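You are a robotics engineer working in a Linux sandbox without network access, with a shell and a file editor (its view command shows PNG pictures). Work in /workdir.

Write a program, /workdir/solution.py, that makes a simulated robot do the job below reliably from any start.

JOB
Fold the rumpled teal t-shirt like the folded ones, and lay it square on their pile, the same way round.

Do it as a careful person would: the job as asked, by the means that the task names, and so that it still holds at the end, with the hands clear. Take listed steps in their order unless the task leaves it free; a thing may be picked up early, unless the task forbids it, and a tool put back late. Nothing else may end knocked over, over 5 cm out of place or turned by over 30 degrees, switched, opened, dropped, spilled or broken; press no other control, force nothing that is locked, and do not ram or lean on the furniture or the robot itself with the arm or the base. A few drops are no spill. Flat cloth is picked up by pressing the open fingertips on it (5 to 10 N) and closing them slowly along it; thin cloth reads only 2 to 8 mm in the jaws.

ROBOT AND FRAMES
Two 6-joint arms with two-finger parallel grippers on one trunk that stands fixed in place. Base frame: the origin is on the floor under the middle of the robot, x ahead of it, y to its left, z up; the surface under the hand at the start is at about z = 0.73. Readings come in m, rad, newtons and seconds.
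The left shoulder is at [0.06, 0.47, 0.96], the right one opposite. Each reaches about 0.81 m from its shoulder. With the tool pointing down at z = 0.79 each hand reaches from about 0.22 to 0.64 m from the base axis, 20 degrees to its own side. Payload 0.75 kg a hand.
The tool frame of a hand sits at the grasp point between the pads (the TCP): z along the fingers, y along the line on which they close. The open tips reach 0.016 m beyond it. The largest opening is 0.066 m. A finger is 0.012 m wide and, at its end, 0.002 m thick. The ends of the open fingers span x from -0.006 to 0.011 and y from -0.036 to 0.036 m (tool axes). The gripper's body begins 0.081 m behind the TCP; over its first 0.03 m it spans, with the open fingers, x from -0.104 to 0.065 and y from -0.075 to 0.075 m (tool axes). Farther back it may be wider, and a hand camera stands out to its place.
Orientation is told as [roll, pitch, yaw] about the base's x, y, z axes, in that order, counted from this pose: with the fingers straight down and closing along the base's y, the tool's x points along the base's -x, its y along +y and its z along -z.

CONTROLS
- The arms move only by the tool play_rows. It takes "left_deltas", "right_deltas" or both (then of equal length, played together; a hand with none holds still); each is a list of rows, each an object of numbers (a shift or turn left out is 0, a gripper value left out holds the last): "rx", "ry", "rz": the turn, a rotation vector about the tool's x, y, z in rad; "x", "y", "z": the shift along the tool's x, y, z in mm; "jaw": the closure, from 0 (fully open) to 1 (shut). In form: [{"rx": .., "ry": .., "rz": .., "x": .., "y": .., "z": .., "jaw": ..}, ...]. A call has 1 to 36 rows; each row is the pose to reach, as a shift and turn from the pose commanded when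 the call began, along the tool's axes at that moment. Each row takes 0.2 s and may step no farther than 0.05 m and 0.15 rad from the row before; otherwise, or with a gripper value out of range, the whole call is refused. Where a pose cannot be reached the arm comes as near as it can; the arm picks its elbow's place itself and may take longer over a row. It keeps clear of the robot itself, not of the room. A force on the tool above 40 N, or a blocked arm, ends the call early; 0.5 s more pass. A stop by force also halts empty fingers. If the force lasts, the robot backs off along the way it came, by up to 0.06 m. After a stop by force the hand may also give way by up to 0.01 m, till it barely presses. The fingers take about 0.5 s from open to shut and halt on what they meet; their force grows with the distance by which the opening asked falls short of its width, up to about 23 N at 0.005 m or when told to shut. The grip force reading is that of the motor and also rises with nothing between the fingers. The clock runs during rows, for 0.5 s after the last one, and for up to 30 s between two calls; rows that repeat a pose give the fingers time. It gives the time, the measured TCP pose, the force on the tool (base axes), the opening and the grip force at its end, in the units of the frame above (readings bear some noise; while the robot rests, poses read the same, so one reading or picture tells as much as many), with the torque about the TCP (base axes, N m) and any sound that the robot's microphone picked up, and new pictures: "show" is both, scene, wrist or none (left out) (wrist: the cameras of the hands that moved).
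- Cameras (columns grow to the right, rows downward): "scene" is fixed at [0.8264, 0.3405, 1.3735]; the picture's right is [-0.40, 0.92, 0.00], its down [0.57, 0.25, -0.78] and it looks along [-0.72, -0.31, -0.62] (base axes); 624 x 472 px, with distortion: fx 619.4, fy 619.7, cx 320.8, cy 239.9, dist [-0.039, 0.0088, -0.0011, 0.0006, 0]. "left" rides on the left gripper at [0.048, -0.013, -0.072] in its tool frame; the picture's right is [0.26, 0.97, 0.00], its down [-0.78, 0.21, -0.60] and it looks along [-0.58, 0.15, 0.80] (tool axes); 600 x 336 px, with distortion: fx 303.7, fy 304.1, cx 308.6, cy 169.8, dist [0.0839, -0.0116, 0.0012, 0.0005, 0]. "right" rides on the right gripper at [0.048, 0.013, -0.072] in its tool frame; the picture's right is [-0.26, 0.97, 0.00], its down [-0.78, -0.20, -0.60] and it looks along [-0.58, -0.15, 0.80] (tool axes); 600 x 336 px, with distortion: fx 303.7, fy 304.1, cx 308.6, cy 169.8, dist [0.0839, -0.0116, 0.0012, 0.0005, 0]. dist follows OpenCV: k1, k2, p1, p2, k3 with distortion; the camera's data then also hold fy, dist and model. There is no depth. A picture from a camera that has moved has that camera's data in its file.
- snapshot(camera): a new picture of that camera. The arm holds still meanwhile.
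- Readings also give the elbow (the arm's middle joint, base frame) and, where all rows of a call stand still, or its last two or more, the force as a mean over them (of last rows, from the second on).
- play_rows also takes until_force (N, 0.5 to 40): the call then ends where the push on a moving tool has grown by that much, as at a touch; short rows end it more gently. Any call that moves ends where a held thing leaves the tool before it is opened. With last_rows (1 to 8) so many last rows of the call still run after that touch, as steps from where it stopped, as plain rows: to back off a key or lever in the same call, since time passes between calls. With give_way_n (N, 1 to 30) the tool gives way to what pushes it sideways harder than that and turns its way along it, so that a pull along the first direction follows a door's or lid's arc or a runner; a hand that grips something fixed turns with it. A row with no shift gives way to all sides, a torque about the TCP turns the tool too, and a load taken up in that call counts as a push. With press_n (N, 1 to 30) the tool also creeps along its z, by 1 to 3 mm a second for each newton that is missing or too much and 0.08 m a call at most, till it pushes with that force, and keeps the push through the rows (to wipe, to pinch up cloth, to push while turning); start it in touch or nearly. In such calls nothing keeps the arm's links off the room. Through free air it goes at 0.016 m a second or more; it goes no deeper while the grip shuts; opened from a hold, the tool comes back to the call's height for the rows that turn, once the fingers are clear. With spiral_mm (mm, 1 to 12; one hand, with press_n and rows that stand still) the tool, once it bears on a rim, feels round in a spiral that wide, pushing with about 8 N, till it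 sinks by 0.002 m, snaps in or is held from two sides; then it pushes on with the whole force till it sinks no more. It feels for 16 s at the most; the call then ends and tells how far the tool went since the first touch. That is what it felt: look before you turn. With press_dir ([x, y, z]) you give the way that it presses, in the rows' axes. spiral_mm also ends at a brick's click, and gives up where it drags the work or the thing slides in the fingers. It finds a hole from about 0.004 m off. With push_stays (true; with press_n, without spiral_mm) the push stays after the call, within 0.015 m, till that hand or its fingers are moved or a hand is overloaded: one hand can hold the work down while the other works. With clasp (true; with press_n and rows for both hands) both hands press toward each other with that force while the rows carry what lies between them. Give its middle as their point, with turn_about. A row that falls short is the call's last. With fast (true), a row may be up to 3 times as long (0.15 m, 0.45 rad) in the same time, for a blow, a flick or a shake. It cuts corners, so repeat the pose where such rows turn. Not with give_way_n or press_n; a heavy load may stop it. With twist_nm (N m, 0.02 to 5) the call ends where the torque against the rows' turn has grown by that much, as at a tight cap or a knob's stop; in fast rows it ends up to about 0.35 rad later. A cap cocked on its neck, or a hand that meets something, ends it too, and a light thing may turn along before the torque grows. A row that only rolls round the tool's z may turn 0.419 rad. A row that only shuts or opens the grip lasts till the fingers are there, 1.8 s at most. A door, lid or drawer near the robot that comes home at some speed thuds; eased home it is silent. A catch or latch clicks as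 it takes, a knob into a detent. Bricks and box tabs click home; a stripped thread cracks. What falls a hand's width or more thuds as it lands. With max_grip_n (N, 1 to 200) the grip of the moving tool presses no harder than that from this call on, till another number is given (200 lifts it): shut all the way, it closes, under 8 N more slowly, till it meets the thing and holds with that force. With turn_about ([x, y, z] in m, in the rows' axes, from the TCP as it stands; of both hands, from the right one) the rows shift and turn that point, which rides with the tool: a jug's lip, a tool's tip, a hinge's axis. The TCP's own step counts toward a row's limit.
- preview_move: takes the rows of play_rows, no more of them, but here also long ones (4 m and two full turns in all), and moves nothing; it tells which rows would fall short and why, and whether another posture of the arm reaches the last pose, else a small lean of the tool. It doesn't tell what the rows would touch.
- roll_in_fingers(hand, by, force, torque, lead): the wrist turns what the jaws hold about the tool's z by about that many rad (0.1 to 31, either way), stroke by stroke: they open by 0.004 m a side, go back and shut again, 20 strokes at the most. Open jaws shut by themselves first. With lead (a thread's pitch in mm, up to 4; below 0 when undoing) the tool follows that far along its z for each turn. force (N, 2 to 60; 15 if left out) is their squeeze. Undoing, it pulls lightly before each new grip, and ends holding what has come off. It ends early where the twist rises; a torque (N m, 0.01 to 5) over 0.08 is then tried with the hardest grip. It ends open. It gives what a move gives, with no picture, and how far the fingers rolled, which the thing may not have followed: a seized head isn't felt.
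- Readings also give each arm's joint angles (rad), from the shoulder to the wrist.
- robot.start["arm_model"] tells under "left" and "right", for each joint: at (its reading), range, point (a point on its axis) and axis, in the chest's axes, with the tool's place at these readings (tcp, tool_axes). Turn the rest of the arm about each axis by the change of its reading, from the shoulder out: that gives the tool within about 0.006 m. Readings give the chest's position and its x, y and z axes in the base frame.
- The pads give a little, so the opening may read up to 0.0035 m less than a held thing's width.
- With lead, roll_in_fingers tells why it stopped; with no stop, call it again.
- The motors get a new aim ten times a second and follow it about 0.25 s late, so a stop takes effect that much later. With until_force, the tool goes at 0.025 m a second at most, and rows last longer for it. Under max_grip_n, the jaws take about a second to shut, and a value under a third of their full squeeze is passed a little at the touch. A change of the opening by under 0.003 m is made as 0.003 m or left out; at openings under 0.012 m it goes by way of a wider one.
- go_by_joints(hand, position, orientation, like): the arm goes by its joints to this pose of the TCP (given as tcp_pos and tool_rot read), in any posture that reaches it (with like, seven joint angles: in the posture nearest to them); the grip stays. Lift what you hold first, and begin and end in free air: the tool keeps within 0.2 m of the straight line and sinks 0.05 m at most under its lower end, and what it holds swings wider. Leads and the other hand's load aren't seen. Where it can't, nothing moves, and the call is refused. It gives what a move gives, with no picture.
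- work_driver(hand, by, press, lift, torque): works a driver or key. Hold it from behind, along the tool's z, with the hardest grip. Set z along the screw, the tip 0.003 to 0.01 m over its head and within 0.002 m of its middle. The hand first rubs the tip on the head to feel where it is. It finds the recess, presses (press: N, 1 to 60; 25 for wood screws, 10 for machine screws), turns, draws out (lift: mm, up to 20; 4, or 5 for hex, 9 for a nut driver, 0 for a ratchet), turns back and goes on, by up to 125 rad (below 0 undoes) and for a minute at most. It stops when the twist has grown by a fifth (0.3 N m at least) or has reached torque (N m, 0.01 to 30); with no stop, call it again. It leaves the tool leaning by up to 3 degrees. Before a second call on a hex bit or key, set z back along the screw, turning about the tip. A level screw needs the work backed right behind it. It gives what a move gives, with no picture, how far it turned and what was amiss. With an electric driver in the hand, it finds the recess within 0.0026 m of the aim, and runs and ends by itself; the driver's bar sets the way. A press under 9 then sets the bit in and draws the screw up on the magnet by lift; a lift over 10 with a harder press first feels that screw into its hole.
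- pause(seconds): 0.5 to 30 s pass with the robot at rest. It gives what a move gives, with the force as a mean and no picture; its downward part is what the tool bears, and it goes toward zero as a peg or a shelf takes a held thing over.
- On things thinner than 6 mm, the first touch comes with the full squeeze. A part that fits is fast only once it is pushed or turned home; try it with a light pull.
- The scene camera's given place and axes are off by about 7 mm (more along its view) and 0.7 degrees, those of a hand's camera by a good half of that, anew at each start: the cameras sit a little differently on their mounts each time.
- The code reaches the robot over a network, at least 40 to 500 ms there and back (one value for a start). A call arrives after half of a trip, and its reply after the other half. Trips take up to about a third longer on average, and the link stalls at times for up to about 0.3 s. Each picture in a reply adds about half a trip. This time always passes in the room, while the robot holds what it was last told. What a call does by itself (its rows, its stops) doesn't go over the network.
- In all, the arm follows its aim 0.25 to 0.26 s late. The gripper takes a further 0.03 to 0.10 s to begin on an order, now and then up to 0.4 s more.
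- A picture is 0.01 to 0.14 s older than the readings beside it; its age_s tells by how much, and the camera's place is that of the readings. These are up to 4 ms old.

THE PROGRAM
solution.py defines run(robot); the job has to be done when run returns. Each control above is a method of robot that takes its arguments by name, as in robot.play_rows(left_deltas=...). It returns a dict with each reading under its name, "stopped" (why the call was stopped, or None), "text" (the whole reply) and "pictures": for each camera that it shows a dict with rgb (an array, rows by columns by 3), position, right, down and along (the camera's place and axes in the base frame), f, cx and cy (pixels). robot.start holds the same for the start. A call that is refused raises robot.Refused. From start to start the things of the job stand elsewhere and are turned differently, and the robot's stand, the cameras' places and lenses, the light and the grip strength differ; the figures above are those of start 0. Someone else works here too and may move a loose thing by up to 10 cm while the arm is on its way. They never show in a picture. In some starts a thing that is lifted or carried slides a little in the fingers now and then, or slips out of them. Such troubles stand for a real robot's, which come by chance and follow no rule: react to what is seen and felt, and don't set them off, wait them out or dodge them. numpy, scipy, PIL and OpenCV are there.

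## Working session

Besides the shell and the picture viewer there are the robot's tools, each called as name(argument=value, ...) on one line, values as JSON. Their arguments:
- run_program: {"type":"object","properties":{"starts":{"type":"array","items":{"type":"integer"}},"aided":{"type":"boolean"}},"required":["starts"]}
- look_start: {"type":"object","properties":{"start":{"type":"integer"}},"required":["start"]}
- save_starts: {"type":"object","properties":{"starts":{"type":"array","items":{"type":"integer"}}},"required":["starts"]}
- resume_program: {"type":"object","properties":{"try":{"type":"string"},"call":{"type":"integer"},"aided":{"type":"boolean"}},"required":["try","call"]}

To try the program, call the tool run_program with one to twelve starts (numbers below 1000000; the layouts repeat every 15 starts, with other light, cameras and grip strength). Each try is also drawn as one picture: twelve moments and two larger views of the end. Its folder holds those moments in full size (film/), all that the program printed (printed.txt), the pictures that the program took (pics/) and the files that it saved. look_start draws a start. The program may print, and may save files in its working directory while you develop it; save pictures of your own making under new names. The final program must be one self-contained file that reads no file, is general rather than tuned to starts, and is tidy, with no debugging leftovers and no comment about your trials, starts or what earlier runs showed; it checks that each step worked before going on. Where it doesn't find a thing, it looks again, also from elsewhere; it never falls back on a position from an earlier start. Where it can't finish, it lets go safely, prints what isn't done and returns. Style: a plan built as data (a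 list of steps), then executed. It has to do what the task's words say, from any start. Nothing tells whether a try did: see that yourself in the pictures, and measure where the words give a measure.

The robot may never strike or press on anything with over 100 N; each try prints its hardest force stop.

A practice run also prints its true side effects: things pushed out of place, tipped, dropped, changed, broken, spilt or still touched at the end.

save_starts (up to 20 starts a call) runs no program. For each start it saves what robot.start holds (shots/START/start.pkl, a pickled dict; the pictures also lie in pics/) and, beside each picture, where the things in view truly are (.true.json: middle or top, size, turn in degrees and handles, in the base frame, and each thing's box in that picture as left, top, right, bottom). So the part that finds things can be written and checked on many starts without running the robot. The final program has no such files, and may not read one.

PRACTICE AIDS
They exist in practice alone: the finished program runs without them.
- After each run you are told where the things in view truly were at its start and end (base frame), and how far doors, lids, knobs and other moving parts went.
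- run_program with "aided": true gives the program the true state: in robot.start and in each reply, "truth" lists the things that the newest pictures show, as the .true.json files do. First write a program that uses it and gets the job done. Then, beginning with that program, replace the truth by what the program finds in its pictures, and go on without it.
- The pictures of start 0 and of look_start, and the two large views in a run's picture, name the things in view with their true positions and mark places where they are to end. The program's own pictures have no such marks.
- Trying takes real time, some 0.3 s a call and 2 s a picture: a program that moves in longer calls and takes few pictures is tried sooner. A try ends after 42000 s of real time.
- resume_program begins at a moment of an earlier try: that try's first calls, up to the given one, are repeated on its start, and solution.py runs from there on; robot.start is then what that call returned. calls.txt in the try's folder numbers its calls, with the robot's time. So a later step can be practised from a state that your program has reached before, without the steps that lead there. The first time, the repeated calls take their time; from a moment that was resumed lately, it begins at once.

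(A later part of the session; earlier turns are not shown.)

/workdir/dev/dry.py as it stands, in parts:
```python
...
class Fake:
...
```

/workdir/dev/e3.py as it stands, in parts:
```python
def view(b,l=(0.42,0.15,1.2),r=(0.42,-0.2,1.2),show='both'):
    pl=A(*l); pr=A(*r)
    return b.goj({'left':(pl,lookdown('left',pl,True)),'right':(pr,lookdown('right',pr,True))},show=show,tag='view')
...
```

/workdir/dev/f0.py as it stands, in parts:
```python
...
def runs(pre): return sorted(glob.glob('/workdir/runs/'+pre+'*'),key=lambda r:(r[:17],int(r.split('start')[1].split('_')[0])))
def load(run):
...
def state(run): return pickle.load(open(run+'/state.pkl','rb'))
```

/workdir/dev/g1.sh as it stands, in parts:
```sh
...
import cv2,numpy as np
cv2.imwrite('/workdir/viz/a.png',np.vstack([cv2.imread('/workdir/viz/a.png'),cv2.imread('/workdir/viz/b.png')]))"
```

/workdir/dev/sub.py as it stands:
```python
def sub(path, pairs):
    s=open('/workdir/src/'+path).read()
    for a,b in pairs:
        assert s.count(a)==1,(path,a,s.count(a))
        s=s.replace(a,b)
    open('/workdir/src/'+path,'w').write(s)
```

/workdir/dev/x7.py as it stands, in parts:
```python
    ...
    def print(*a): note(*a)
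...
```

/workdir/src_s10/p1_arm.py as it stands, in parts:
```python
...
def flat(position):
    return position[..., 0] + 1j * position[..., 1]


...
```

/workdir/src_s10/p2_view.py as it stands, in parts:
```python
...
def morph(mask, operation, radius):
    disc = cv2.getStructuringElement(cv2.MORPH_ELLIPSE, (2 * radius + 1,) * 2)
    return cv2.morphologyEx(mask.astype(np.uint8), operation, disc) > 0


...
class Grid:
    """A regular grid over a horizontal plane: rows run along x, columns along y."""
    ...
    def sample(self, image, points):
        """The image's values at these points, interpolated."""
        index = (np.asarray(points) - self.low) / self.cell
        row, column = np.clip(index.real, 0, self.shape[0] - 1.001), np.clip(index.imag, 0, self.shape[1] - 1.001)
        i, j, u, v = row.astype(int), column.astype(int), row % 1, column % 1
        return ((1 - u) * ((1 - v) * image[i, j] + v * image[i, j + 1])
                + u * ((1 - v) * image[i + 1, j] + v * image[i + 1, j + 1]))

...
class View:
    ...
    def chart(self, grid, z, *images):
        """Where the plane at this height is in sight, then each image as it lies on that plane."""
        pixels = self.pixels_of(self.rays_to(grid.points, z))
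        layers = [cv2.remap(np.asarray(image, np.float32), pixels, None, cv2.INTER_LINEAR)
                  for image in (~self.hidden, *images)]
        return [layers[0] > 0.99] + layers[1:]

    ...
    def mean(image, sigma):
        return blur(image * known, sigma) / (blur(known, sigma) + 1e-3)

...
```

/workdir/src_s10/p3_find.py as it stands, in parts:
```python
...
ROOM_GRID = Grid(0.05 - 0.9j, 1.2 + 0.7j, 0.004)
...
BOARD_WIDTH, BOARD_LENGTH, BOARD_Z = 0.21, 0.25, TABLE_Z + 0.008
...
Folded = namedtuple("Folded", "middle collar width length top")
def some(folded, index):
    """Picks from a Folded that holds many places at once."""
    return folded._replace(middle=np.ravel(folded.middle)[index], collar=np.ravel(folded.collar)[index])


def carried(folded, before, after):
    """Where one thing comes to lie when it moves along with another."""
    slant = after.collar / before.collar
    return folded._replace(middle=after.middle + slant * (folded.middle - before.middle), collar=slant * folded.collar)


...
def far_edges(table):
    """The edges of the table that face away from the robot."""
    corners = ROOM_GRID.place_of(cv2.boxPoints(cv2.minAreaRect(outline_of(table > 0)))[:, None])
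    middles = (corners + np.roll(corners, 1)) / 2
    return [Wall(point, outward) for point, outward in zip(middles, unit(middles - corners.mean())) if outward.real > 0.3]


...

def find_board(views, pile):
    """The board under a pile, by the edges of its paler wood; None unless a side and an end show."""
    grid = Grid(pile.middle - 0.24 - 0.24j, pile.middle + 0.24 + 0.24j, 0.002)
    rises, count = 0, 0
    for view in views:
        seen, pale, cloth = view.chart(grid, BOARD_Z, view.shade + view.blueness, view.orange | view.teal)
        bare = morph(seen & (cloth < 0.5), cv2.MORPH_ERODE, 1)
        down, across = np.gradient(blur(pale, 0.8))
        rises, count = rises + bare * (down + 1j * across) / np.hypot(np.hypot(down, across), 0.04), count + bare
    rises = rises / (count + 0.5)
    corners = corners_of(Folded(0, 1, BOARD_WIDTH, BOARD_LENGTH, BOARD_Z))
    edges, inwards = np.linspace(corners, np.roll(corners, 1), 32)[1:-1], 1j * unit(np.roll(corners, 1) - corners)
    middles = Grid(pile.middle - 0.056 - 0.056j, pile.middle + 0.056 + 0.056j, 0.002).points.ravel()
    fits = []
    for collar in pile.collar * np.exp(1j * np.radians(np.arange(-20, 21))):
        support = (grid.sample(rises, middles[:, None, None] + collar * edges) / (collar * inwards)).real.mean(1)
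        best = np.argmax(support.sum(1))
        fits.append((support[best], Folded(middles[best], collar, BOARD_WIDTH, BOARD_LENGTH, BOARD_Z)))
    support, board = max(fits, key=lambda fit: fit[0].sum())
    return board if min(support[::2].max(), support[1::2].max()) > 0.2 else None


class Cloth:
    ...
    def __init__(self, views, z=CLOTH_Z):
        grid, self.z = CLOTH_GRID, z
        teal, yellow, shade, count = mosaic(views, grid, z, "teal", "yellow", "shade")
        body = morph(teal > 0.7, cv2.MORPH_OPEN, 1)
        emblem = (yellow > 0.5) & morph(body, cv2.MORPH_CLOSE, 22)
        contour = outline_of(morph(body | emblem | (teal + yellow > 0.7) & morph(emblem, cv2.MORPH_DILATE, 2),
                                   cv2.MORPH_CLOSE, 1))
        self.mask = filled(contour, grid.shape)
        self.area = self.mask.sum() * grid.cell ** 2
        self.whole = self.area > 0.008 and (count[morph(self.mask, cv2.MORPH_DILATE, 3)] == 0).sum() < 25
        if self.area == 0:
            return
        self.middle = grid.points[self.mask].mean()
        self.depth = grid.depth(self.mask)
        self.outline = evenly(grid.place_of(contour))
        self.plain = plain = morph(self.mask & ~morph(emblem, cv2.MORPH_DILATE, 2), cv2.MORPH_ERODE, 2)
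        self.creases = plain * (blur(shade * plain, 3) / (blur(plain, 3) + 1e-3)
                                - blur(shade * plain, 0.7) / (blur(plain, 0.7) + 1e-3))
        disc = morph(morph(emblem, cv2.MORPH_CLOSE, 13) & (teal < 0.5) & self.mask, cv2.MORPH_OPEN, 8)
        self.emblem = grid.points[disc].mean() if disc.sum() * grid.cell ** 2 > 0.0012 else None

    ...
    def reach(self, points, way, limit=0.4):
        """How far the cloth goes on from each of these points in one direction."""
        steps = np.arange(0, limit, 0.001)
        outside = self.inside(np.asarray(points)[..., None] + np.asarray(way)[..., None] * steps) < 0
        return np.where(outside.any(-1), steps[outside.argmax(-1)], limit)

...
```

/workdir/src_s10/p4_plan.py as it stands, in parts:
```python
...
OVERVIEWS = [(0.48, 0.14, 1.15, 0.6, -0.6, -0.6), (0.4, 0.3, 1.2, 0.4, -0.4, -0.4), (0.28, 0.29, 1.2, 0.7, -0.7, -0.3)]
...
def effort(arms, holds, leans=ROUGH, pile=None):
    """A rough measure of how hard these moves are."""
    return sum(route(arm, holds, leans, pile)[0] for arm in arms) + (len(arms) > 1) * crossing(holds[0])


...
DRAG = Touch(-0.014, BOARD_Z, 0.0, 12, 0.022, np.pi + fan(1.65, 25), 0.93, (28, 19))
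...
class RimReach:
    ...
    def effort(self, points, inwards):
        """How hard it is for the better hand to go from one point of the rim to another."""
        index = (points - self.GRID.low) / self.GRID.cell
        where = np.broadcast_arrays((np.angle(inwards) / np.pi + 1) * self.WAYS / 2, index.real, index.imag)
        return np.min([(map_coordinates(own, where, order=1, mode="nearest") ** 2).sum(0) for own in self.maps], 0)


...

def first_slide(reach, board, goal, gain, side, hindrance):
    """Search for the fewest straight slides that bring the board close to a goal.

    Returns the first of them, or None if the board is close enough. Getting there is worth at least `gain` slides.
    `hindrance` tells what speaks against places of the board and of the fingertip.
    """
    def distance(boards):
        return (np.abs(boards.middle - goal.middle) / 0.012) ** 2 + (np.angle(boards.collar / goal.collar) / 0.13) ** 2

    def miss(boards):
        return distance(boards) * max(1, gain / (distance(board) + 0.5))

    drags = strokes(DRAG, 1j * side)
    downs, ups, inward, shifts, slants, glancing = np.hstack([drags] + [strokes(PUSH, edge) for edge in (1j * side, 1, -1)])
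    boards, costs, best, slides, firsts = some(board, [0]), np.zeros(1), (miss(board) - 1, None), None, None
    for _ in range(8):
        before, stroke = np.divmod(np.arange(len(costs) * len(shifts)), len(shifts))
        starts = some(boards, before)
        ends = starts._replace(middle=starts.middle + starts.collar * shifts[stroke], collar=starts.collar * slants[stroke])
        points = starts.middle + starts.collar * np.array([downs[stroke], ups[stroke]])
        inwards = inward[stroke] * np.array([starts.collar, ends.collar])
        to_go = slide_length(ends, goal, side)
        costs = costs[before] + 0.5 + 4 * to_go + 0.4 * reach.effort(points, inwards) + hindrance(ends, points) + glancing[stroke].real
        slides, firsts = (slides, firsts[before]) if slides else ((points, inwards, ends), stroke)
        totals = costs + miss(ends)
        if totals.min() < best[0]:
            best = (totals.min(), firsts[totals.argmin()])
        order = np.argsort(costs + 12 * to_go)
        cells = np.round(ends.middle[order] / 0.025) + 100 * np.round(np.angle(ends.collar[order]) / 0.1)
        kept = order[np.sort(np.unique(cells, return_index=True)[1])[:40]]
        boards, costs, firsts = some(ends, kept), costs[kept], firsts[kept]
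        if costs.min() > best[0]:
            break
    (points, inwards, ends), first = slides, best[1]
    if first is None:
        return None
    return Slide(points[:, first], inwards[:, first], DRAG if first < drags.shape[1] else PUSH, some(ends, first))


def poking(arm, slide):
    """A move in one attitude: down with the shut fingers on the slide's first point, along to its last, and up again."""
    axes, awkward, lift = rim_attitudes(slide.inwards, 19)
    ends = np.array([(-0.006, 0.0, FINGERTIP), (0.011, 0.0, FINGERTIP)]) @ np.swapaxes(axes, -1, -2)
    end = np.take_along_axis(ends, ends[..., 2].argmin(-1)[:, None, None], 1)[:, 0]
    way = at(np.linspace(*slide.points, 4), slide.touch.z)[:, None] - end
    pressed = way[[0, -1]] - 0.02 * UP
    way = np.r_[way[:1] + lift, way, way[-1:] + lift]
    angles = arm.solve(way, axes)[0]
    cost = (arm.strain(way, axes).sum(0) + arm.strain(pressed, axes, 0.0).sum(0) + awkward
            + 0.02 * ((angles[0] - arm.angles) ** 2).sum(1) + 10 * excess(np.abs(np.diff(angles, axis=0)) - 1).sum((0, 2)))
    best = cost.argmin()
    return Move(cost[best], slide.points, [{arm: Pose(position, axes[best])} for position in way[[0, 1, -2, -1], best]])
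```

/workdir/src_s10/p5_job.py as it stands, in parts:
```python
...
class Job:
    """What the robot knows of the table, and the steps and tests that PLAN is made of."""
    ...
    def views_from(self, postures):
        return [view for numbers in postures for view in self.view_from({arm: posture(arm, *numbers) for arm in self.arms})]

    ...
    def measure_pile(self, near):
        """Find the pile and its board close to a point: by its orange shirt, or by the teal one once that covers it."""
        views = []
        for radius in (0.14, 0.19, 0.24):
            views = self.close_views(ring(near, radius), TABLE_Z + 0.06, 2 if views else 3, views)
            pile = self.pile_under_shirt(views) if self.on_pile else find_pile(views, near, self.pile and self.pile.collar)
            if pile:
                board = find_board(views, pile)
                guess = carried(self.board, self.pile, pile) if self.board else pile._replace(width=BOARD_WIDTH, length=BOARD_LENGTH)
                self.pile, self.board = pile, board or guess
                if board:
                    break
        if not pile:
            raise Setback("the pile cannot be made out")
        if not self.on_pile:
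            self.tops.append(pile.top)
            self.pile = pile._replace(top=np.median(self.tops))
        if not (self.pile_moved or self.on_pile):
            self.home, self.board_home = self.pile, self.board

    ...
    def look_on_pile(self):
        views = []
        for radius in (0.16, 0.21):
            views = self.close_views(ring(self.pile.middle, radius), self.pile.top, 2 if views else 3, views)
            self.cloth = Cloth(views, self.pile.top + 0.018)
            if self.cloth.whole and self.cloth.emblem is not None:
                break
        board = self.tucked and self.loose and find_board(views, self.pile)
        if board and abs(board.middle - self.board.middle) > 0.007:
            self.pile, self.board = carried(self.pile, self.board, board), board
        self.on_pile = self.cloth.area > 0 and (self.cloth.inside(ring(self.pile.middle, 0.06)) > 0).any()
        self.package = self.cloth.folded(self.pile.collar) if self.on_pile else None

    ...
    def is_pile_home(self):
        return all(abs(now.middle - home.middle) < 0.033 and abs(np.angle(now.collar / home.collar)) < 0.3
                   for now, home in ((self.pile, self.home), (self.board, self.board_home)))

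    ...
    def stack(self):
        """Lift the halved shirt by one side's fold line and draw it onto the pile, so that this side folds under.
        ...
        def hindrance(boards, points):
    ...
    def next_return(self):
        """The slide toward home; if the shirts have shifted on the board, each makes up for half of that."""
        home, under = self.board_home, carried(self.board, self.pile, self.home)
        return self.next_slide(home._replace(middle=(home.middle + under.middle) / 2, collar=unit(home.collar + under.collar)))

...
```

```bash
cd /workdir; python - <<'E'
exec(open('/workdir/dev/sub.py').read())
sub('p3_find.py',[('''def find_board(views, pile):
    """The board under a pile, by the edges of its paler wood; None unless a side and an end show."""
    grid = Grid(pile.middle - 0.24 - 0.24j, pile.middle + 0.24 + 0.24j, 0.002)
''','''def find_board(views, guess):
    """The board under a pile, by the edges of its paler wood; None unless a side and an end show.

    Shadows have edges too, so they have to be the clearer the further they lie from the guess.
    """
    grid = Grid(guess.middle - 0.24 - 0.24j, guess.middle + 0.24 + 0.24j, 0.002)
'''),
('''    middles = Grid(pile.middle - 0.056 - 0.056j, pile.middle + 0.056 + 0.056j, 0.002).points.ravel()
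    fits = []
    for collar in pile.collar * np.exp(1j * np.radians(np.arange(-20, 21))):
        support = (grid.sample(rises, middles[:, None, None] + collar * edges) / (collar * inwards)).real.mean(1)
        best = np.argmax(support.sum(1))
        fits.append((support[best], Folded(middles[best], collar, BOARD_WIDTH, BOARD_LENGTH, BOARD_Z)))
    support, board = max(fits, key=lambda fit: fit[0].sum())
''','''    middles = Grid(guess.middle - 0.056 - 0.056j, guess.middle + 0.056 + 0.056j, 0.002).points.ravel()
    fits = []
    for collar in guess.collar * np.exp(1j * np.radians(np.arange(-20, 21))):
        support = (grid.sample(rises, middles[:, None, None] + collar * edges) / (collar * inwards)).real.mean(1)
        merits = support.sum(1) - PRIOR * np.clip(np.abs(middles - guess.middle) - 0.008, 0, 0.02)
        best = merits.argmax()
        fits.append((merits[best], support[best], Folded(middles[best], collar, BOARD_WIDTH, BOARD_LENGTH, BOARD_Z)))
    _, support, board = max(fits, key=lambda fit: fit[0])
    SUP[:] = [support]
''')])
E
cat > dev/n1.py <<'E'
# find_board on all on-pile measurements against truth, for some priors
exec(open('/workdir/dev/f0.py').read())
import re
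SUP=[]; rnd=np.random.default_rng(0)
for r in [r for p in sys.argv[1].split(',') for r in runs(p)]:
    log,arms,views=load(r); N=open(r+'/notes.txt').read(); marks=[int(m[1]) for l in N.split('\n') for m in [re.match(r'\s+\[(\d+)\] \d+min(.*(pkg|off).*)',l)] if m][1:3]
    if not marks: continue
    marks+= [i for i in range(marks[0],len(log)-1) if log[i]['tag']=='pile' and log[i+1]['tag']!='pile'][:7]
    for i in sorted(marks):
        tr={x['name']:x for o in log[:i+1] for x in o.get('truth',[])}; B=tr['linen board']
        Bt=Folded(complex(*B['centre'][:2]),np.exp(1j*np.radians(B['yaw']+90)),0.21,0.25,0.738)
        j=i
        while log[j-1]['tag']==log[i]['tag'] and j>i-8: j-=1
        V=views(*range(j,i+1)); G=Bt._replace(middle=Bt.middle+0.004*complex(*rnd.normal(size=2)),collar=Bt.collar*np.exp(0.02j*rnd.normal()))
        s=f'{r[14:17]}_{r[-3:]} [{i}] {len(V)}'
        for PRIOR in (0,20):
            b=find_board(V,G); s+=' | '+(f'{(b.middle-Bt.middle)/Bt.collar*1000:.0f} {np.degrees(np.angle(b.collar/Bt.collar)):.0f}' if b else 'None')+f' {SUP[0].round(2)}'+(' BAD' if b and abs(b.middle-Bt.middle)>0.012 else '')
        print(s,flush=True)
E
(python dev/n1.py 040_start16 > /tmp/a.txt & python dev/n1.py 040_start17,040_start18 > /tmp/b.txt; wait); cat /tmp/a.txt /tmp/b.txt
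```

```text
040_165 [144] 3 | 1+3j 1 [0.35 0.65 0.11 0.07] | 1+3j 1 [0.35 0.65 0.11 0.07]
040_165 [147] 3 | 1+3j 0 [0.36 0.72 0.05 0.12] | 1+3j 0 [0.36 0.72 0.05 0.12]
040_165 [155] 3 | -1+5j 0 [0.74 0.39 0.   0.39] | -1+5j 0 [0.74 0.39 0.   0.39]
040_165 [163] 3 | -5+3j 0 [ 0.8   0.64 -0.06  0.52] | -5+3j 0 [ 0.8   0.64 -0.06  0.52]
040_165 [171] 3 | -4+3j 1 [0.76 0.24 0.1  0.78] | -4+3j 1 [0.76 0.24 0.1  0.78]
040_165 [179] 3 | -3+4j -0 [ 0.82  0.25 -0.1   0.73] | -3+4j -0 [ 0.82  0.25 -0.1   0.73]
040_165 [182] 3 | -4+5j -0 [0.8  0.17 0.02 0.79] | -4+5j -0 [0.8  0.17 0.02 0.79]
040_166 [98] 3 | 1+2j -1 [0.3  0.51 0.5  0.66] | 1+2j -1 [0.3  0.51 0.5  0.66]
040_166 [101] 3 | 0+3j 0 [0.62 0.64 0.15 0.62] | 0+3j 0 [0.62 0.64 0.15 0.62]
040_166 [111] 3 | 0+2j 0 [0.62 0.49 0.21 0.6 ] | 0+2j 0 [0.62 0.49 0.21 0.6 ]
040_166 [120] 3 | 2+1j 1 [0.65 0.51 0.24 0.68] | 2+1j 1 [0.65 0.51 0.24 0.68]
040_166 [123] 3 | 2+1j 0 [0.67 0.38 0.24 0.77] | 2+1j 0 [0.67 0.38 0.24 0.77]
040_167 [101] 3 | -3+1j -0 [0.35 0.22 0.3  0.63] | -3+1j -0 [0.35 0.22 0.3  0.63]
040_167 [104] 3 | -5+1j -0 [0.64 0.15 0.3  0.66] | -5+1j -0 [0.64 0.15 0.3  0.66]
040_167 [112] 3 | -4+4j 1 [0.76 0.35 0.28 0.64] | -4+4j 1 [0.76 0.35 0.28 0.64]
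040_167 [120] 3 | -2+6j 0 [0.66 0.09 0.5  0.75] | -2+6j 0 [0.66 0.09 0.5  0.75]
040_167 [128] 3 | 5+4j 0 [0.63 0.27 0.33 0.65] | 5+4j 0 [0.63 0.27 0.33 0.65]
040_167 [136] 3 | 3+4j 1 [0.74 0.37 0.06 0.63] | 3+4j 1 [0.74 0.37 0.06 0.63]
040_167 [140] 3 | 3+2j 1 [0.67 0.61 0.26 0.68] | 3+2j 1 [0.67 0.61 0.26 0.68]
040_168 [102] 3 | 5-2j -1 [0.68 0.5  0.34 0.53] | 5-2j -1 [0.68 0.5  0.34 0.53]
040_168 [105] 3 | 3+1j -0 [0.56 0.18 0.34 0.66] | 3+1j -0 [0.56 0.18 0.34 0.66]
040_168 [113] 3 | 3-0j -1 [0.65 0.28 0.35 0.71] | 3-0j -1 [0.65 0.28 0.35 0.71]
040_168 [121] 3 | 3-4j -1 [0.49 0.41 0.62 0.69] | 3-4j -1 [0.49 0.41 0.62 0.69]
040_168 [129] 3 | 1-6j -0 [0.53 0.66 0.14 0.59] | 1-6j -0 [0.53 0.66 0.14 0.59]
040_168 [137] 3 | -1-4j 0 [0.69 0.71 0.15 0.62] | -1-4j 0 [0.69 0.71 0.15 0.62]
040_168 [145] 3 | 1-5j 0 [ 0.58  0.58 -0.09  0.63] | 1-5j 0 [ 0.58  0.58 -0.09  0.63]
040_168 [148] 3 | 2-2j -1 [ 0.72  0.59 -0.09  0.63] | 2-2j -1 [ 0.72  0.59 -0.09  0.63]
040_169 [144] 3 | 1+1j -0 [0.07 0.44 0.28 0.51] | 1+1j -0 [0.07 0.44 0.28 0.51]
040_169 [147] 3 | 2+3j -0 [0.48 0.15 0.08 0.7 ] | 2+3j -0 [0.48 0.15 0.08 0.7 ]
040_169 [157] 3 | 3+4j -0 [0.49 0.17 0.1  0.76] | 3+4j -0 [0.49 0.17 0.1  0.76]
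040_169 [165] 3 | 3+3j -0 [0.5  0.3  0.18 0.72] | 3+3j -0 [0.5  0.3  0.18 0.72]
040_169 [173] 3 | 3+1j -1 [0.51 0.04 0.27 0.7 ] | 3+1j -1 [0.51 0.04 0.27 0.7 ]
040_169 [181] 3 | 2+3j 0 [ 0.02 -0.06  0.27  0.76] | 2+3j 0 [ 0.02 -0.06  0.27  0.76]
040_169 [189] 3 | 4+5j 0 [0.32 0.   0.16 0.79] | 2+4j 0 [0.32 0.   0.18 0.76]
040_169 [192] 3 | 3+21j -2 [ 0.49  0.   -0.06  0.71] BAD | 3+2j 0 [0.05 0.02 0.21 0.82]
040_169 [195] 3 | 4+26j -1 [ 0.35 -0.02 -0.04  0.71] BAD | 2+4j 1 [ 0.23 -0.05  0.03  0.77]
040_170 [109] 3 | 1+9j 1 [0.61 0.36 0.37 0.63] | 1+9j 1 [0.61 0.36 0.37 0.63]
040_170 [112] 3 | -1+7j 0 [0.64 0.34 0.26 0.64] | -1+7j 0 [0.64 0.34 0.26 0.64]
040_170 [120] 3 | 1+8j 0 [0.52 0.29 0.54 0.76] | 1+8j 0 [0.52 0.29 0.54 0.76]
040_170 [128] 3 | 5+8j 1 [0.65 0.3  0.6  0.77] | 4+7j 1 [0.64 0.27 0.63 0.75]
040_170 [136] 3 | 9+3j 1 [0.69 0.35 0.09 0.78] | 9+3j 1 [0.69 0.35 0.09 0.78]
040_170 [144] 3 | 9+1j 1 [0.7  0.37 0.25 0.73] | 9+1j 1 [0.7  0.37 0.25 0.73]
040_170 [152] 3 | 10+3j 1 [0.71 0.37 0.38 0.73] | 10+3j 1 [0.71 0.37 0.38 0.73]
040_170 [156] 3 | 9+2j 0 [0.75 0.48 0.58 0.72] | 9+2j 0 [0.75 0.48 0.58 0.72]
040_171 [119] 3 | 1-8j 0 [0.64 0.3  0.73 0.7 ] | 1-8j 0 [0.64 0.3  0.73 0.7 ]
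040_171 [122] 3 | 1-8j -1 [0.37 0.15 0.62 0.77] | 1-8j -1 [0.37 0.15 0.62 0.77]
040_171 [130] 3 | -0-7j -0 [0.69 0.23 0.19 0.73] | -0-7j -0 [0.69 0.23 0.19 0.73]
040_171 [138] 3 | -1-9j -1 [0.65 0.22 0.59 0.48] | -1-9j -1 [0.65 0.22 0.59 0.48]
040_171 [146] 3 | -3-7j -1 [0.74 0.26 0.13 0.66] | -3-7j -1 [0.74 0.26 0.13 0.66]
040_171 [155] 3 | -6-5j -0 [0.73 0.15 0.51 0.68] | -6-5j -0 [0.73 0.15 0.51 0.68]
040_171 [163] 3 | -7-4j 0 [0.63 0.41 0.66 0.51] | -7-4j 0 [0.63 0.41 0.66 0.51]
040_171 [171] 3 | -6-9j -1 [0.47 0.54 0.67 0.59] | -6-9j -1 [0.47 0.54 0.67 0.59]
040_171 [182] 3 | -6-7j -1 [0.64 0.12 0.36 0.47] | -6-7j -1 [0.64 0.12 0.36 0.47]
040_172 [124] 3 | 1+3j -0 [0.78 0.69 0.07 0.68] | 1+3j -0 [0.78 0.69 0.07 0.68]
040_172 [127] 3 | 1+3j -1 [0.8  0.53 0.04 0.71] | 1+3j -1 [0.8  0.53 0.04 0.71]
040_172 [136] 3 | 2+3j -1 [0.54 0.63 0.19 0.62] | 2+3j -1 [0.54 0.63 0.19 0.62]
040_172 [145] 3 | -2+3j -0 [0.77 0.16 0.31 0.8 ] | -2+3j -0 [0.77 0.16 0.31 0.8 ]
040_172 [153] 3 | -3+2j -0 [ 0.8   0.45 -0.1   0.61] | -3+2j -0 [ 0.8   0.45 -0.1   0.61]
040_172 [161] 3 | -2+3j 1 [0.81 0.18 0.07 0.79] | -2+3j 1 [0.81 0.18 0.07 0.79]
040_172 [164] 3 | -4+3j 1 [0.77 0.08 0.18 0.81] | -4+3j 1 [0.77 0.08 0.18 0.81]
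040_174 [117] 3 | -0+3j 0 [0.66 0.4  0.18 0.73] | -0+3j 0 [0.66 0.4  0.18 0.73]
040_174 [120] 3 | 0+3j 1 [0.68 0.29 0.04 0.6 ] | 0+3j 1 [0.68 0.29 0.04 0.6 ]
040_174 [128] 3 | 1+5j 1 [0.7  0.59 0.06 0.56] | 1+5j 1 [0.7  0.59 0.06 0.56]
040_174 [136] 3 | 1+4j 1 [0.52 0.57 0.48 0.67] | 1+4j 1 [0.52 0.57 0.48 0.67]
040_174 [144] 3 | 2+2j 1 [0.59 0.63 0.6  0.63] | 2+2j 1 [0.59 0.63 0.6  0.63]
040_174 [152] 3 | 5+2j 1 [0.72 0.55 0.1  0.57] | 5+2j 1 [0.72 0.55 0.1  0.57]
040_174 [160] 3 | 5-1j 1 [0.72 0.71 0.14 0.39] | 5-1j 1 [0.72 0.71 0.14 0.39]
040_174 [163] 3 | 5-3j 0 [0.58 0.5  0.49 0.69] | 5-3j 0 [0.58 0.5  0.49 0.69]
040_178 [102] 3 | -1+6j 0 [0.13 0.52 0.25 0.57] | -1+6j 0 [0.13 0.52 0.25 0.57]
040_178 [108] 5 | -1+6j 1 [0.19 0.61 0.38 0.72] | -1+6j 1 [0.19 0.61 0.38 0.72]
040_178 [118] 3 | 2+6j 1 [0.58 0.54 0.17 0.63] | 2+6j 1 [0.58 0.54 0.17 0.63]
040_178 [126] 3 | 2+5j 1 [0.58 0.59 0.17 0.48] | 2+5j 1 [0.58 0.59 0.17 0.48]
040_178 [134] 3 | 3+3j 0 [0.57 0.6  0.17 0.3 ] | 3+3j 0 [0.57 0.6  0.17 0.3 ]
040_178 [137] 3 | 3+4j 0 [0.68 0.53 0.13 0.35] | 3+4j 0 [0.68 0.53 0.13 0.35]
040_179 [121] 3 | 2-6j -0 [0.75 0.28 0.2  0.46] | 2-6j -0 [0.75 0.28 0.2  0.46]
040_179 [124] 3 | 2-5j -1 [0.65 0.35 0.51 0.36] | 2-5j -1 [0.65 0.35 0.51 0.36]
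040_179 [132] 3 | -0-7j -1 [0.51 0.37 0.46 0.47] | -0-7j -1 [0.51 0.37 0.46 0.47]
040_179 [140] 3 | -2-7j 0 [0.65 0.43 0.4  0.45] | -2-7j 0 [0.65 0.43 0.4  0.45]
040_179 [148] 3 | -6-5j -1 [0.79 0.09 0.06 0.78] | -6-5j -1 [0.79 0.09 0.06 0.78]
040_179 [156] 3 | -5-3j 0 [0.71 0.55 0.25 0.43] | -5-3j 0 [0.71 0.55 0.25 0.43]
040_179 [164] 3 | -4-5j -0 [0.74 0.5  0.33 0.45] | -4-5j -0 [0.74 0.5  0.33 0.45]
040_179 [167] 3 | -6-5j -1 [0.59 0.18 0.67 0.4 ] | -6-5j -1 [0.59 0.18 0.67 0.4 ]
040_184 [146] 3 | 0+19j 0 [0.04 0.47 0.31 0.57] BAD | None [0.08 0.54 0.17 0.57]
040_184 [149] 3 | -0+18j 0 [0.33 0.56 0.28 0.42] BAD | 0+16j 0 [0.48 0.56 0.11 0.42] BAD
040_184 [161] 5 | 1+3j -0 [0.54 0.7  0.15 0.65] | 1+3j -0 [0.54 0.7  0.15 0.65]
040_184 [171] 3 | 2+0j 1 [0.72 0.13 0.22 0.73] | 2+0j 1 [0.72 0.13 0.22 0.73]
040_184 [179] 3 | 4-0j 0 [0.68 0.17 0.48 0.71] | 4-0j 0 [0.68 0.17 0.48 0.71]
040_184 [187] 3 | 4+1j 0 [0.75 0.59 0.08 0.57] | 4+1j 0 [0.75 0.59 0.08 0.57]
040_184 [195] 3 | 4+4j 1 [0.79 0.21 0.08 0.7 ] | 4+4j 1 [0.79 0.21 0.08 0.7 ]
040_184 [203] 3 | 5+1j -0 [ 0.81  0.19 -0.06  0.71] | 5+1j -0 [ 0.81  0.19 -0.06  0.71]
040_184 [206] 3 | 5+2j 0 [ 0.74  0.18 -0.06  0.77] | 5+2j 0 [ 0.74  0.18 -0.06  0.77]
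```

```bash
cd /workdir; sed -n 1,125p src/p2_view.py
```

```text
# ---------------------------------------------------------------- pictures

def blur(image, sigma):
    return cv2.GaussianBlur(np.asarray(image, np.float32), (0, 0), sigma)


def morph(mask, operation, radius):
    disc = cv2.getStructuringElement(cv2.MORPH_ELLIPSE, (2 * radius + 1,) * 2)
    return cv2.morphologyEx(mask.astype(np.uint8), operation, disc) > 0


def outline_of(mask):
    """The pixels round the largest patch of a mask, or None."""
    contours = cv2.findContours(mask.astype(np.uint8), cv2.RETR_EXTERNAL, cv2.CHAIN_APPROX_NONE)[0]
    return max(contours, key=cv2.contourArea) if contours else None


def filled(contour, shape):
    mask = np.zeros(shape, np.uint8)
    return mask > 0 if contour is None else cv2.drawContours(mask, [contour], 0, 1, -1) > 0


class Grid:
    """A regular grid over a horizontal plane: rows run along x, columns along y."""

    def __init__(self, low, high, cell):
        self.low, self.cell = low, cell
        self.points = np.arange(low.real, high.real, cell)[:, None] + 1j * np.arange(low.imag, high.imag, cell)
        self.shape = self.points.shape

    def place_of(self, contour):
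        return self.low + self.cell * (contour[:, 0, 1] + 1j * contour[:, 0, 0])

    def sample(self, image, points):
        """The image's values at these points, interpolated."""
        index = (np.asarray(points) - self.low) / self.cell
        row, column = np.clip(index.real, 0, self.shape[0] - 1.001), np.clip(index.imag, 0, self.shape[1] - 1.001)
        i, j, u, v = row.astype(int), column.astype(int), row % 1, column % 1
        return ((1 - u) * ((1 - v) * image[i, j] + v * image[i, j + 1])
                + u * ((1 - v) * image[i + 1, j] + v * image[i + 1, j + 1]))

    def depth(self, mask):
        """How far each cell lies inside the mask; negative outside."""
        inner, outer = (cv2.distanceTransform(part.astype(np.uint8), cv2.DIST_L2, 5) for part in (mask, ~mask))
        return self.cell * np.where(mask, inner - 0.5, 0.5 - outer)


class View:
    """A hand camera's picture, the kinds of surface in it, and the camera's true place."""

    def __init__(self, arm, picture):
        self.arm, self.rgb = arm, picture["rgb"]
        self.lens = np.array([[picture["f"], 0, picture["cx"]], [0, picture["fy"], picture["cy"]], [0, 0, 1]])
        self.distortion = np.asarray(picture["dist"], float)
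        self.read = Pose(np.asarray(picture["position"], float),
                         np.stack([picture["right"], picture["down"], picture["along"]], 1))
        self.mount = Pose(arm.read.axes.T @ (self.read.position - arm.read.position), arm.read.axes.T @ self.read.axes)
        self.slope = arm.error_slope(arm.angles, self.read.position)
        self.twist = self.slope @ arm.errors
        red, green, blue = np.moveaxis(blur(self.rgb, 0.8) + 4, -1, 0)
        redness, blueness = np.log(red / green), np.log(blue / green)
        self.blueness = blueness
        self.shade = np.log(self.rgb.sum(-1, dtype=np.float32) + 10)
        self.teal = (redness < -0.22) & (blueness < 0.3 * -redness) & (green > 45)
        self.light = (red + green + blue) / np.percentile(red + green + blue, 85)
        self.hidden = morph(morph(~self.teal & (self.light < 0.42), cv2.MORPH_OPEN, 3), cv2.MORPH_DILATE, 4)
        if arm.fingers is not None and arm.width > JAW_SPAN - 0.004:
            self.hidden |= arm.fingers
        self.wood = (blueness < -0.24) & (blueness > -0.8) & (np.abs(redness + 0.6 * blueness) < 0.13)
        self.yellow = (blueness < -0.15) & (redness > -0.22) & (redness < 0.02 - 0.15 * blueness)
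        self.orange = (redness > 0.33) & (redness > -1.3 * blueness) & (blueness < -0.05)

    def camera(self):
        return Pose(self.read.position + self.twist[:3], turn(self.twist[3:]) @ self.read.axes)

    def pixels_of(self, ray):
        x, y = (ray[..., k] / np.maximum(ray[..., 2], 1e-3) for k in (0, 1))
        k1, k2, p1, p2, k3 = self.distortion
        r = np.minimum(x * x + y * y, 2.5)
        gain = 1 + r * (k1 + r * (k2 + r * k3))
        bent = np.stack([x * gain + 2 * p1 * x * y + p2 * (r + 2 * x * x),
                         y * gain + 2 * p2 * x * y + p1 * (r + 2 * y * y)], -1)
        return np.where((r < 2.5)[..., None], bent * self.lens.diagonal()[:2] + self.lens[:2, 2], -9).astype(np.float32)

    def chart(self, grid, z, *images):
        """Where the plane at this height is in sight, then each image as it lies on that plane."""
        pixels = self.pixels_of(self.rays_to(grid.points, z))
        layers = [cv2.remap(np.asarray(image, np.float32), pixels, None, cv2.INTER_LINEAR)
                  for image in (~self.hidden, *images)]
        return [layers[0] > 0.99] + layers[1:]

    def footprint(self, points):
        """The length of table that one pixel covers at these points."""
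        origin = self.camera().position
        height = origin[2] - TABLE_Z
        return (np.abs(points - flat(origin)) ** 2 + height ** 2) / (height * self.lens[0, 0])

    def drift(self, points):
        """How these charted points of the table move as the camera shifts and turns."""
        ray = at(points, TABLE_Z) - self.camera().position
        moves = [axis + 0 * ray for axis in np.eye(3)] + [np.cross(axis, ray) for axis in np.eye(3)]
        return np.stack([move[:, :2] - ray[:, :2] * move[:, 2:] / ray[:, 2:] for move in moves], -1)

    def rays_to(self, points, z=TABLE_Z):
        origin, axes = self.camera()
        return (at(points, z) - origin) @ axes

    def points_of(self, rays):
        origin, axes = self.camera()
        rays = rays @ axes.T
        return flat(origin + rays * (TABLE_Z - origin[2]) / rays[:, 2:])


def mask_fingers(arm, views):
    """The open fingers are what is dark in nearly every picture of a hand's camera."""
    own = [view for view in views if view.arm is arm]
    dark = np.percentile([view.light for view in own], 70, axis=0) < 0.6
    arm.fingers = morph(morph(dark, cv2.MORPH_OPEN, 3), cv2.MORPH_DILATE, 4)
    for view in own:
        view.hidden |= arm.fingers


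# ---------------------------------------------------------------- calibration
```

```bash
cd /workdir; python - <<'E'
exec(open('/workdir/dev/sub.py').read())
sub('p3_find.py',[('''        seen, pale, cloth = view.chart(grid, BOARD_Z, view.shade + view.blueness, view.orange | view.teal)
''','''        cloth = view.orange | morph(view.teal, cv2.MORPH_DILATE, DIL)
        seen, pale, cloth = view.chart(grid, BOARD_Z, view.shade + view.blueness, cloth)
''')])
E
sed -i 's/for PRIOR in (0,20):/for PRIOR,DIL in ((0,2),(0,3),(10,3)):/' dev/n1.py
(python dev/n1.py 040_start169,040_start165 > /tmp/a.txt & python dev/n1.py 040_start184,040_start178,039_start154 > /tmp/b.txt; wait); cat /tmp/a.txt /tmp/b.txt
```

```text
040_169 [144] 3 | 0+2j -0 [0.06 0.5  0.27 0.43] | 0+2j -0 [0.06 0.49 0.27 0.41] | 0+2j -0 [0.06 0.49 0.27 0.41]
040_169 [147] 3 | 2+2j 0 [0.43 0.15 0.07 0.69] | 2+2j 0 [0.33 0.15 0.05 0.69] | 2+2j 0 [0.33 0.15 0.05 0.69]
040_169 [157] 3 | 3+2j 0 [0.46 0.16 0.1  0.76] | 3+2j 0 [0.45 0.16 0.09 0.75] | 3+2j 0 [0.45 0.16 0.09 0.75]
040_169 [165] 3 | 3+2j 0 [0.52 0.12 0.17 0.71] | 3+2j 0 [0.47 0.09 0.15 0.69] | 3+2j 0 [0.47 0.09 0.15 0.69]
040_169 [173] 3 | 2+3j -0 [0.48 0.05 0.26 0.71] | 2+3j -0 [0.43 0.03 0.24 0.7 ] | 2+3j -0 [0.43 0.03 0.24 0.7 ]
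040_169 [181] 3 | 2+3j 1 [ 0.03 -0.04  0.28  0.75] | 2+3j 1 [ 0.04 -0.04  0.28  0.75] | 2+3j 1 [ 0.04 -0.04  0.28  0.75]
040_169 [189] 3 | 3+5j -0 [0.22 0.   0.14 0.81] | None [0.17 0.   0.12 0.81] | None [0.17 0.   0.12 0.81]
040_169 [192] 3 | 3+2j -1 [0.05 0.02 0.21 0.82] | 3+2j -1 [0.06 0.02 0.21 0.82] | 3+2j -1 [0.06 0.02 0.21 0.82]
040_169 [195] 3 | 2+27j -1 [ 0.25 -0.   -0.02  0.73] BAD | None [ 0.07 -0.03  0.03  0.8 ] | None [ 0.07 -0.03  0.03  0.8 ]
040_165 [144] 3 | -0+4j 0 [0.3  0.4  0.12 0.2 ] | -0+4j 0 [0.3  0.39 0.12 0.18] | -0+4j 0 [0.3  0.39 0.12 0.18]
040_165 [147] 3 | 1+4j 1 [0.37 0.67 0.07 0.13] | 1+4j 1 [0.37 0.65 0.06 0.13] | 1+4j 1 [0.37 0.65 0.06 0.13]
040_165 [155] 3 | -3+5j -1 [0.71 0.13 0.01 0.52] | -3+5j -1 [0.71 0.13 0.02 0.51] | -3+5j -1 [0.71 0.13 0.02 0.51]
040_165 [163] 3 | -4+3j -0 [ 0.78  0.58 -0.04  0.55] | -4+3j -0 [ 0.78  0.57 -0.03  0.54] | -4+3j -0 [ 0.78  0.57 -0.03  0.54]
040_165 [171] 3 | -5+4j 1 [0.75 0.21 0.11 0.73] | -5+4j 1 [0.75 0.21 0.09 0.73] | -5+4j 1 [0.75 0.21 0.09 0.73]
040_165 [179] 3 | -3+3j 0 [ 0.81  0.24 -0.08  0.68] | -3+3j -1 [ 0.79  0.23 -0.07  0.69] | -3+3j -1 [ 0.79  0.23 -0.07  0.69]
040_165 [182] 3 | -3+4j -1 [0.81 0.15 0.03 0.79] | -3+4j -1 [0.81 0.13 0.03 0.79] | -3+4j -1 [0.81 0.13 0.03 0.79]
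040_184 [146] 3 | None [0.06 0.5  0.16 0.54] | None [0.06 0.48 0.16 0.53] | None [0.06 0.48 0.16 0.53]
040_184 [149] 3 | -1+16j 1 [0.33 0.47 0.06 0.35] BAD | 0+18j -1 [0.21 0.47 0.08 0.35] BAD | 0+18j -1 [0.21 0.47 0.08 0.35] BAD
040_184 [161] 5 | 0+4j 0 [ 0.52  0.68 -0.03  0.66] | 0+4j 0 [ 0.43  0.68 -0.03  0.63] | 0+4j 0 [ 0.43  0.68 -0.03  0.63]
040_184 [171] 3 | 3+0j 1 [0.71 0.14 0.24 0.61] | 1-1j 1 [0.56 0.09 0.34 0.66] | 1-1j 1 [0.56 0.09 0.34 0.66]
040_184 [179] 3 | 4+1j -0 [0.71 0.15 0.28 0.69] | 4+1j -0 [0.71 0.14 0.26 0.68] | 4+1j -0 [0.71 0.14 0.26 0.68]
040_184 [187] 3 | 5-0j -0 [0.76 0.56 0.07 0.54] | 5-0j -0 [0.76 0.55 0.07 0.53] | 5-0j -0 [0.76 0.55 0.07 0.53]
040_184 [195] 3 | 4+2j -0 [0.78 0.19 0.1  0.7 ] | 4+2j -0 [0.77 0.17 0.1  0.7 ] | 4+2j -0 [0.77 0.17 0.1  0.7 ]
040_184 [203] 3 | 3+1j -1 [ 0.81  0.16 -0.07  0.72] | 3+1j -1 [ 0.79  0.16 -0.06  0.72] | 3+1j -1 [ 0.79  0.16 -0.06  0.72]
040_184 [206] 3 | 4+2j 0 [ 0.74  0.16 -0.06  0.77] | 4+2j 0 [ 0.74  0.13 -0.05  0.76] | 4+2j 0 [ 0.74  0.13 -0.05  0.76]
040_178 [102] 3 | None [0.1  0.52 0.13 0.53] | None [0.08 0.51 0.13 0.53] | None [0.08 0.51 0.13 0.53]
040_178 [108] 5 | -1+5j 1 [0.2  0.61 0.38 0.67] | -1+5j 1 [0.18 0.61 0.4  0.67] | -1+5j 1 [0.18 0.61 0.4  0.67]
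040_178 [118] 3 | 1+5j 0 [0.61 0.49 0.12 0.63] | 1+7j 1 [0.62 0.48 0.1  0.62] | 1+7j 1 [0.62 0.48 0.1  0.62]
040_178 [126] 3 | 3+6j 1 [0.61 0.55 0.1  0.46] | 3+6j 1 [0.61 0.51 0.1  0.46] | 3+6j 1 [0.61 0.51 0.1  0.46]
040_178 [134] 3 | 4+5j 1 [0.59 0.56 0.18 0.27] | 4+5j 1 [0.58 0.54 0.18 0.26] | 4+5j 1 [0.58 0.54 0.18 0.26]
040_178 [137] 3 | 3+3j 0 [ 0.65  0.47 -0.    0.42] | 4+5j 0 [ 0.61  0.4  -0.03  0.41] | 4+5j 0 [ 0.61  0.4  -0.03  0.41]
039_154 [123] 3 | 0+2j 0 [0.19 0.62 0.59 0.28] | 0+2j 0 [0.13 0.62 0.59 0.32] | 0+2j 0 [0.13 0.62 0.59 0.32]
039_154 [134] 3 | -1+1j 0 [0.63 0.45 0.58 0.5 ] | -1+1j 0 [0.51 0.44 0.58 0.5 ] | -1+1j 0 [0.51 0.44 0.58 0.5 ]
039_154 [170] 3 | -1-0j -0 [0.02 0.38 0.31 0.21] | -1-0j -0 [0.02 0.38 0.31 0.22] | -1-0j -0 [0.02 0.38 0.31 0.22]
039_154 [182] 5 | -1-1j 0 [0.02 0.68 0.3  0.72] | -1-1j 0 [0.02 0.68 0.3  0.7 ] | -1-1j 0 [0.02 0.68 0.3  0.7 ]
039_154 [192] 3 | 1+1j -1 [0.05 0.41 0.37 0.7 ] | 1+1j 0 [0.04 0.33 0.38 0.72] | 1+1j 0 [0.04 0.33 0.38 0.72]
039_154 [200] 3 | 3+0j -0 [0.11 0.16 0.3  0.73] | 3+0j -0 [0.09 0.15 0.3  0.69] | 3+0j -0 [0.09 0.15 0.3  0.69]
039_154 [208] 3 | 3+2j 1 [0.08 0.12 0.23 0.75] | 3+2j 1 [0.09 0.11 0.23 0.73] | 3+2j 1 [0.09 0.11 0.23 0.73]
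039_154 [216] 3 | 4+1j -0 [0.07 0.04 0.44 0.82] | 4+1j -0 [0.04 0.04 0.44 0.82] | 4+1j -0 [0.04 0.04 0.44 0.82]
039_154 [228] 7 | None [0.09 0.11 0.03 0.79] | None [ 0.06  0.1  -0.01  0.83] | None [ 0.06  0.1  -0.01  0.83]
```

```bash
cd /workdir; python - <<'E'
exec(open('/workdir/dev/sub.py').read())
sub('p3_find.py',[('MORPH_DILATE, DIL)','MORPH_DILATE, 3)'),('PRIOR * np.clip','20 * np.clip'),('    SUP[:] = [support]\n',''),
('    Shadows have edges too, so they have to be the clearer the further they lie from the guess.\n','    Shadows and blurred cloth show edges too, so an edge has to be the clearer the further it lies from the guess.\n')])
sub('p5_job.py',[('''                board = find_board(views, pile)
                guess = carried(self.board, self.pile, pile) if self.board else pile._replace(width=BOARD_WIDTH, length=BOARD_LENGTH)
''','''                guess = carried(self.board, self.pile, pile) if self.board else pile._replace(width=BOARD_WIDTH, length=BOARD_LENGTH)
                board = find_board(views, guess)
'''),('find_board(views, self.pile)','find_board(views, self.board)')])
E
cat > dev/n3.py <<'E'
# full planned route for a board state: RUN x y deg
exec(open('/workdir/dev/f0.py').read())
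sys.path.insert(0,'/workdir/dev'); from dry import Fake
r=runs(sys.argv[1])[0]; log=[pickle.load(open(r+'/log/0000.pkl','rb'))]; S=state(r)
f=Fake(globals(),log[0]); job=Job(f); job.table=S['table']; job.home=Folded(*S['home']); job.board_home=Folded(job.home.middle+job.home.collar*(0.005+0.005j),job.home.collar,0.21,0.25,0.738)
for a,e in zip(job.arms,S['errors']): a.walls=far_edges(job.table); a.errors=e
job.views_from(OVERVIEWS[-1:])
def go(x,y,d,noise=0,seed=0):
    rnd=np.random.default_rng(seed); job.shunned=[]
    job.pile=job.home._replace(middle=complex(x,y),collar=np.exp(1j*np.radians(d))); job.board=carried(job.board_home,job.home,job.pile); s=f'{x,y,d}:'
    for k in range(12):
        t0=time.time(); n=job.next_return()
        if n is None: break
        sl,mv=n; e=sl.board; e=e._replace(middle=e.middle+noise*0.006*complex(*rnd.normal(size=2)),collar=e.collar*np.exp(noise*0.07j*rnd.normal()))
        s+=' [%s%.0f%s %.2f,%.2f %.0f]'%('PD'[sl.touch is DRAG]+next(iter(mv.poses[0])).name[0],mv.effort,'*'*len(job.shunned),e.middle.real,e.middle.imag,np.degrees(np.angle(e.collar)))
        job.pile,job.board=carried(job.pile,job.board,e),e
    print(s,'HOME' if job.is_pile_home() else 'FAIL',flush=True)
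if __name__=='__main__':
    print(job.board_home, job.rim_side)
    for a in sys.argv[2:]: go(*eval(a))
E
python dev/n3.py 040_start169 0.397,-0.114,-12 0.451,-0.081,-10 0.564,-0.147,-8 0.698,-0.208,-8 0.826,-0.256,-21
```

```text
Folded(middle=np.complex128(0.7931369665552346-0.35116444564574256j), collar=np.complex128(0.7009092642998509+0.7132504491541816j), width=0.21, length=0.25, top=0.738) 1.0
(0.397, -0.114, -12): [Dl2 0.48,-0.07 -16] [Pl3 0.51,-0.19 8] [Pr1 0.64,-0.22 7] [Pr2 0.71,-0.32 31] [Pr1 0.79,-0.35 44] HOME
(0.451, -0.081, -10): [Pl5 0.51,-0.18 4] [Pr1 0.59,-0.29 25] [Pr1 0.72,-0.26 27] [Pr2 0.79,-0.35 47] HOME
(0.564, -0.147, -8): [Pr1 0.70,-0.22 -9] [Pr1 0.74,-0.22 1] [Pr111***** 0.79,-0.32 28] [Dr1***** 0.75,-0.31 26] [Pr1***** 0.79,-0.35 44] HOME
(0.698, -0.208, -8): [Pr10 0.81,-0.28 -16] [Pr1 0.84,-0.29 -5] FAIL
(0.826, -0.256, -21): [Pr3 0.86,-0.26 -11] FAIL
```

```bash
cd /workdir; cat > dev/n4.py <<'E'
__name__='x'; exec(open('/workdir/dev/n3.py').read())
import inspect
src=open('/workdir/src/p4_plan.py').read(); src=src[src.index('def first_slide'):src.index('def poking')]
src=src.replace("    for _ in range(8):","    hist=[]; bb=None\n    for _ in range(8):").replace("            best = (totals.min()","            bb=(len(hist),totals.argmin())\n            best = (totals.min()")
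src=src.replace("        boards, costs, firsts = some(ends, kept)","        hist.append((before,stroke,ends,costs,kept,reach.effort(points, inwards),hindrance(ends, points),points,totals))\n        boards, costs, firsts = some(ends, kept)")
src=src.replace("    (points, inwards, ends), first =","""    if bb:
        d,i=bb; out=[]; tot=hist[d][8][i]
        while d>=0:
            h=hist[d]; e=some(h[2],i); out.append('%s %.2f,%.2f %.0f (c%.1f r%.1f h%.1f)'%('DP'[int(h[1][i]>=drags.shape[1])],e.middle.real,e.middle.imag,np.degrees(np.angle(e.collar)),h[3][i],h[5][i],h[6][i])); i=hist[d-1][4][h[0][i]] if d else 0; d-=1
        print('     plan %.1f:'%tot,' | '.join(out[::-1]))
    (points, inwards, ends), first =""")
exec(src)
for a in sys.argv[2:]: go(*eval(a))
im=np.zeros((*ROOM_GRID.shape,3),np.uint8); im[job.table>0]=(80,120,160); im[job.table>0.11]=(100,160,200)
def px(p): i=(p-ROOM_GRID.low)/ROOM_GRID.cell; return np.stack([i.imag,i.real],-1).astype(np.int32)
cv2.polylines(im,[px(box(job.board_home))],True,(0,0,255))
for a in sys.argv[2:]:
    x,y,d=eval(a)[:3]; cv2.polylines(im,[px(box(job.board_home._replace(middle=complex(x,y),collar=np.exp(1j*np.radians(d)))))],True,(255,255,255))
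for a in job.arms: cv2.circle(im,tuple(map(int,px(flat(a.shoulder)))),int(0.71/0.004),(0,255,0))
cv2.imwrite('/workdir/viz/a.png',cv2.resize(im[::-1,::-1],None,fx=2,fy=2))
E
python dev/n4.py 040_start169 0.451,-0.081,-10 0.564,-0.147,-8 0.698,-0.208,-8
```

```text
     plan 42.6: P 0.51,-0.18 4 (c2.5 r1.6 h0.0) | P 0.66,-0.21 7 (c4.3 r1.4 h0.0) | P 0.75,-0.31 23 (c9.4 r10.7 h0.0)
     plan 5.2: P 0.59,-0.29 25 (c2.1 r1.7 h0.0) | P 0.73,-0.28 20 (c3.7 r1.8 h0.0) | P 0.79,-0.34 46 (c4.9 r1.6 h0.0)
     plan 3.1: P 0.72,-0.26 27 (c1.7 r1.8 h0.0) | P 0.79,-0.35 47 (c3.1 r2.2 h0.0)
     plan 1.4: P 0.79,-0.35 47 (c1.4 r2.2 h0.0)
(0.451, -0.081, -10): [Pl5 0.51,-0.18 4] [Pr1 0.59,-0.29 25] [Pr1 0.72,-0.26 27] [Pr2 0.79,-0.35 47] HOME
     plan 90.3: P 0.70,-0.22 -9 (c1.9 r1.3 h0.0) | P 0.83,-0.30 -11 (c4.5 r3.6 h0.0)
     plan 85.3: P 0.74,-0.22 1 (c1.8 r1.3 h0.0) | P 0.79,-0.32 28 (c71.8 r173.2 h0.0)
     plan 83.5: P 0.79,-0.32 28 (c70.0 r173.2 h0.0)
     plan 87.4: P 0.80,-0.32 25 (c73.3 r171.8 h3.8)
     plan 91.3: P 0.79,-0.32 28 (c77.8 r173.2 h7.8)
     plan 95.3: P 0.80,-0.32 25 (c81.1 r171.8 h11.6)
     plan 99.1: P 0.79,-0.32 28 (c85.6 r173.2 h15.6)
     plan 2.7: D 0.75,-0.31 26 (c1.5 r1.7 h0.0) | P 0.79,-0.35 44 (c2.6 r1.5 h0.0)
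     plan 1.2: P 0.79,-0.35 44 (c1.1 r1.5 h0.0)
(0.564, -0.147, -8): [Pr1 0.70,-0.22 -9] [Pr1 0.74,-0.22 1] [Pr111***** 0.79,-0.32 28] [Dr1***** 0.75,-0.31 26] [Pr1***** 0.79,-0.35 44] HOME
     plan 105.2: P 0.81,-0.28 -16 (c4.1 r7.1 h0.0)
     plan 91.7: P 0.84,-0.29 -5 (c3.9 r1.4 h0.0)
(0.698, -0.208, -8): [Pr10 0.81,-0.28 -16] [Pr1 0.84,-0.29 -5] FAIL
```

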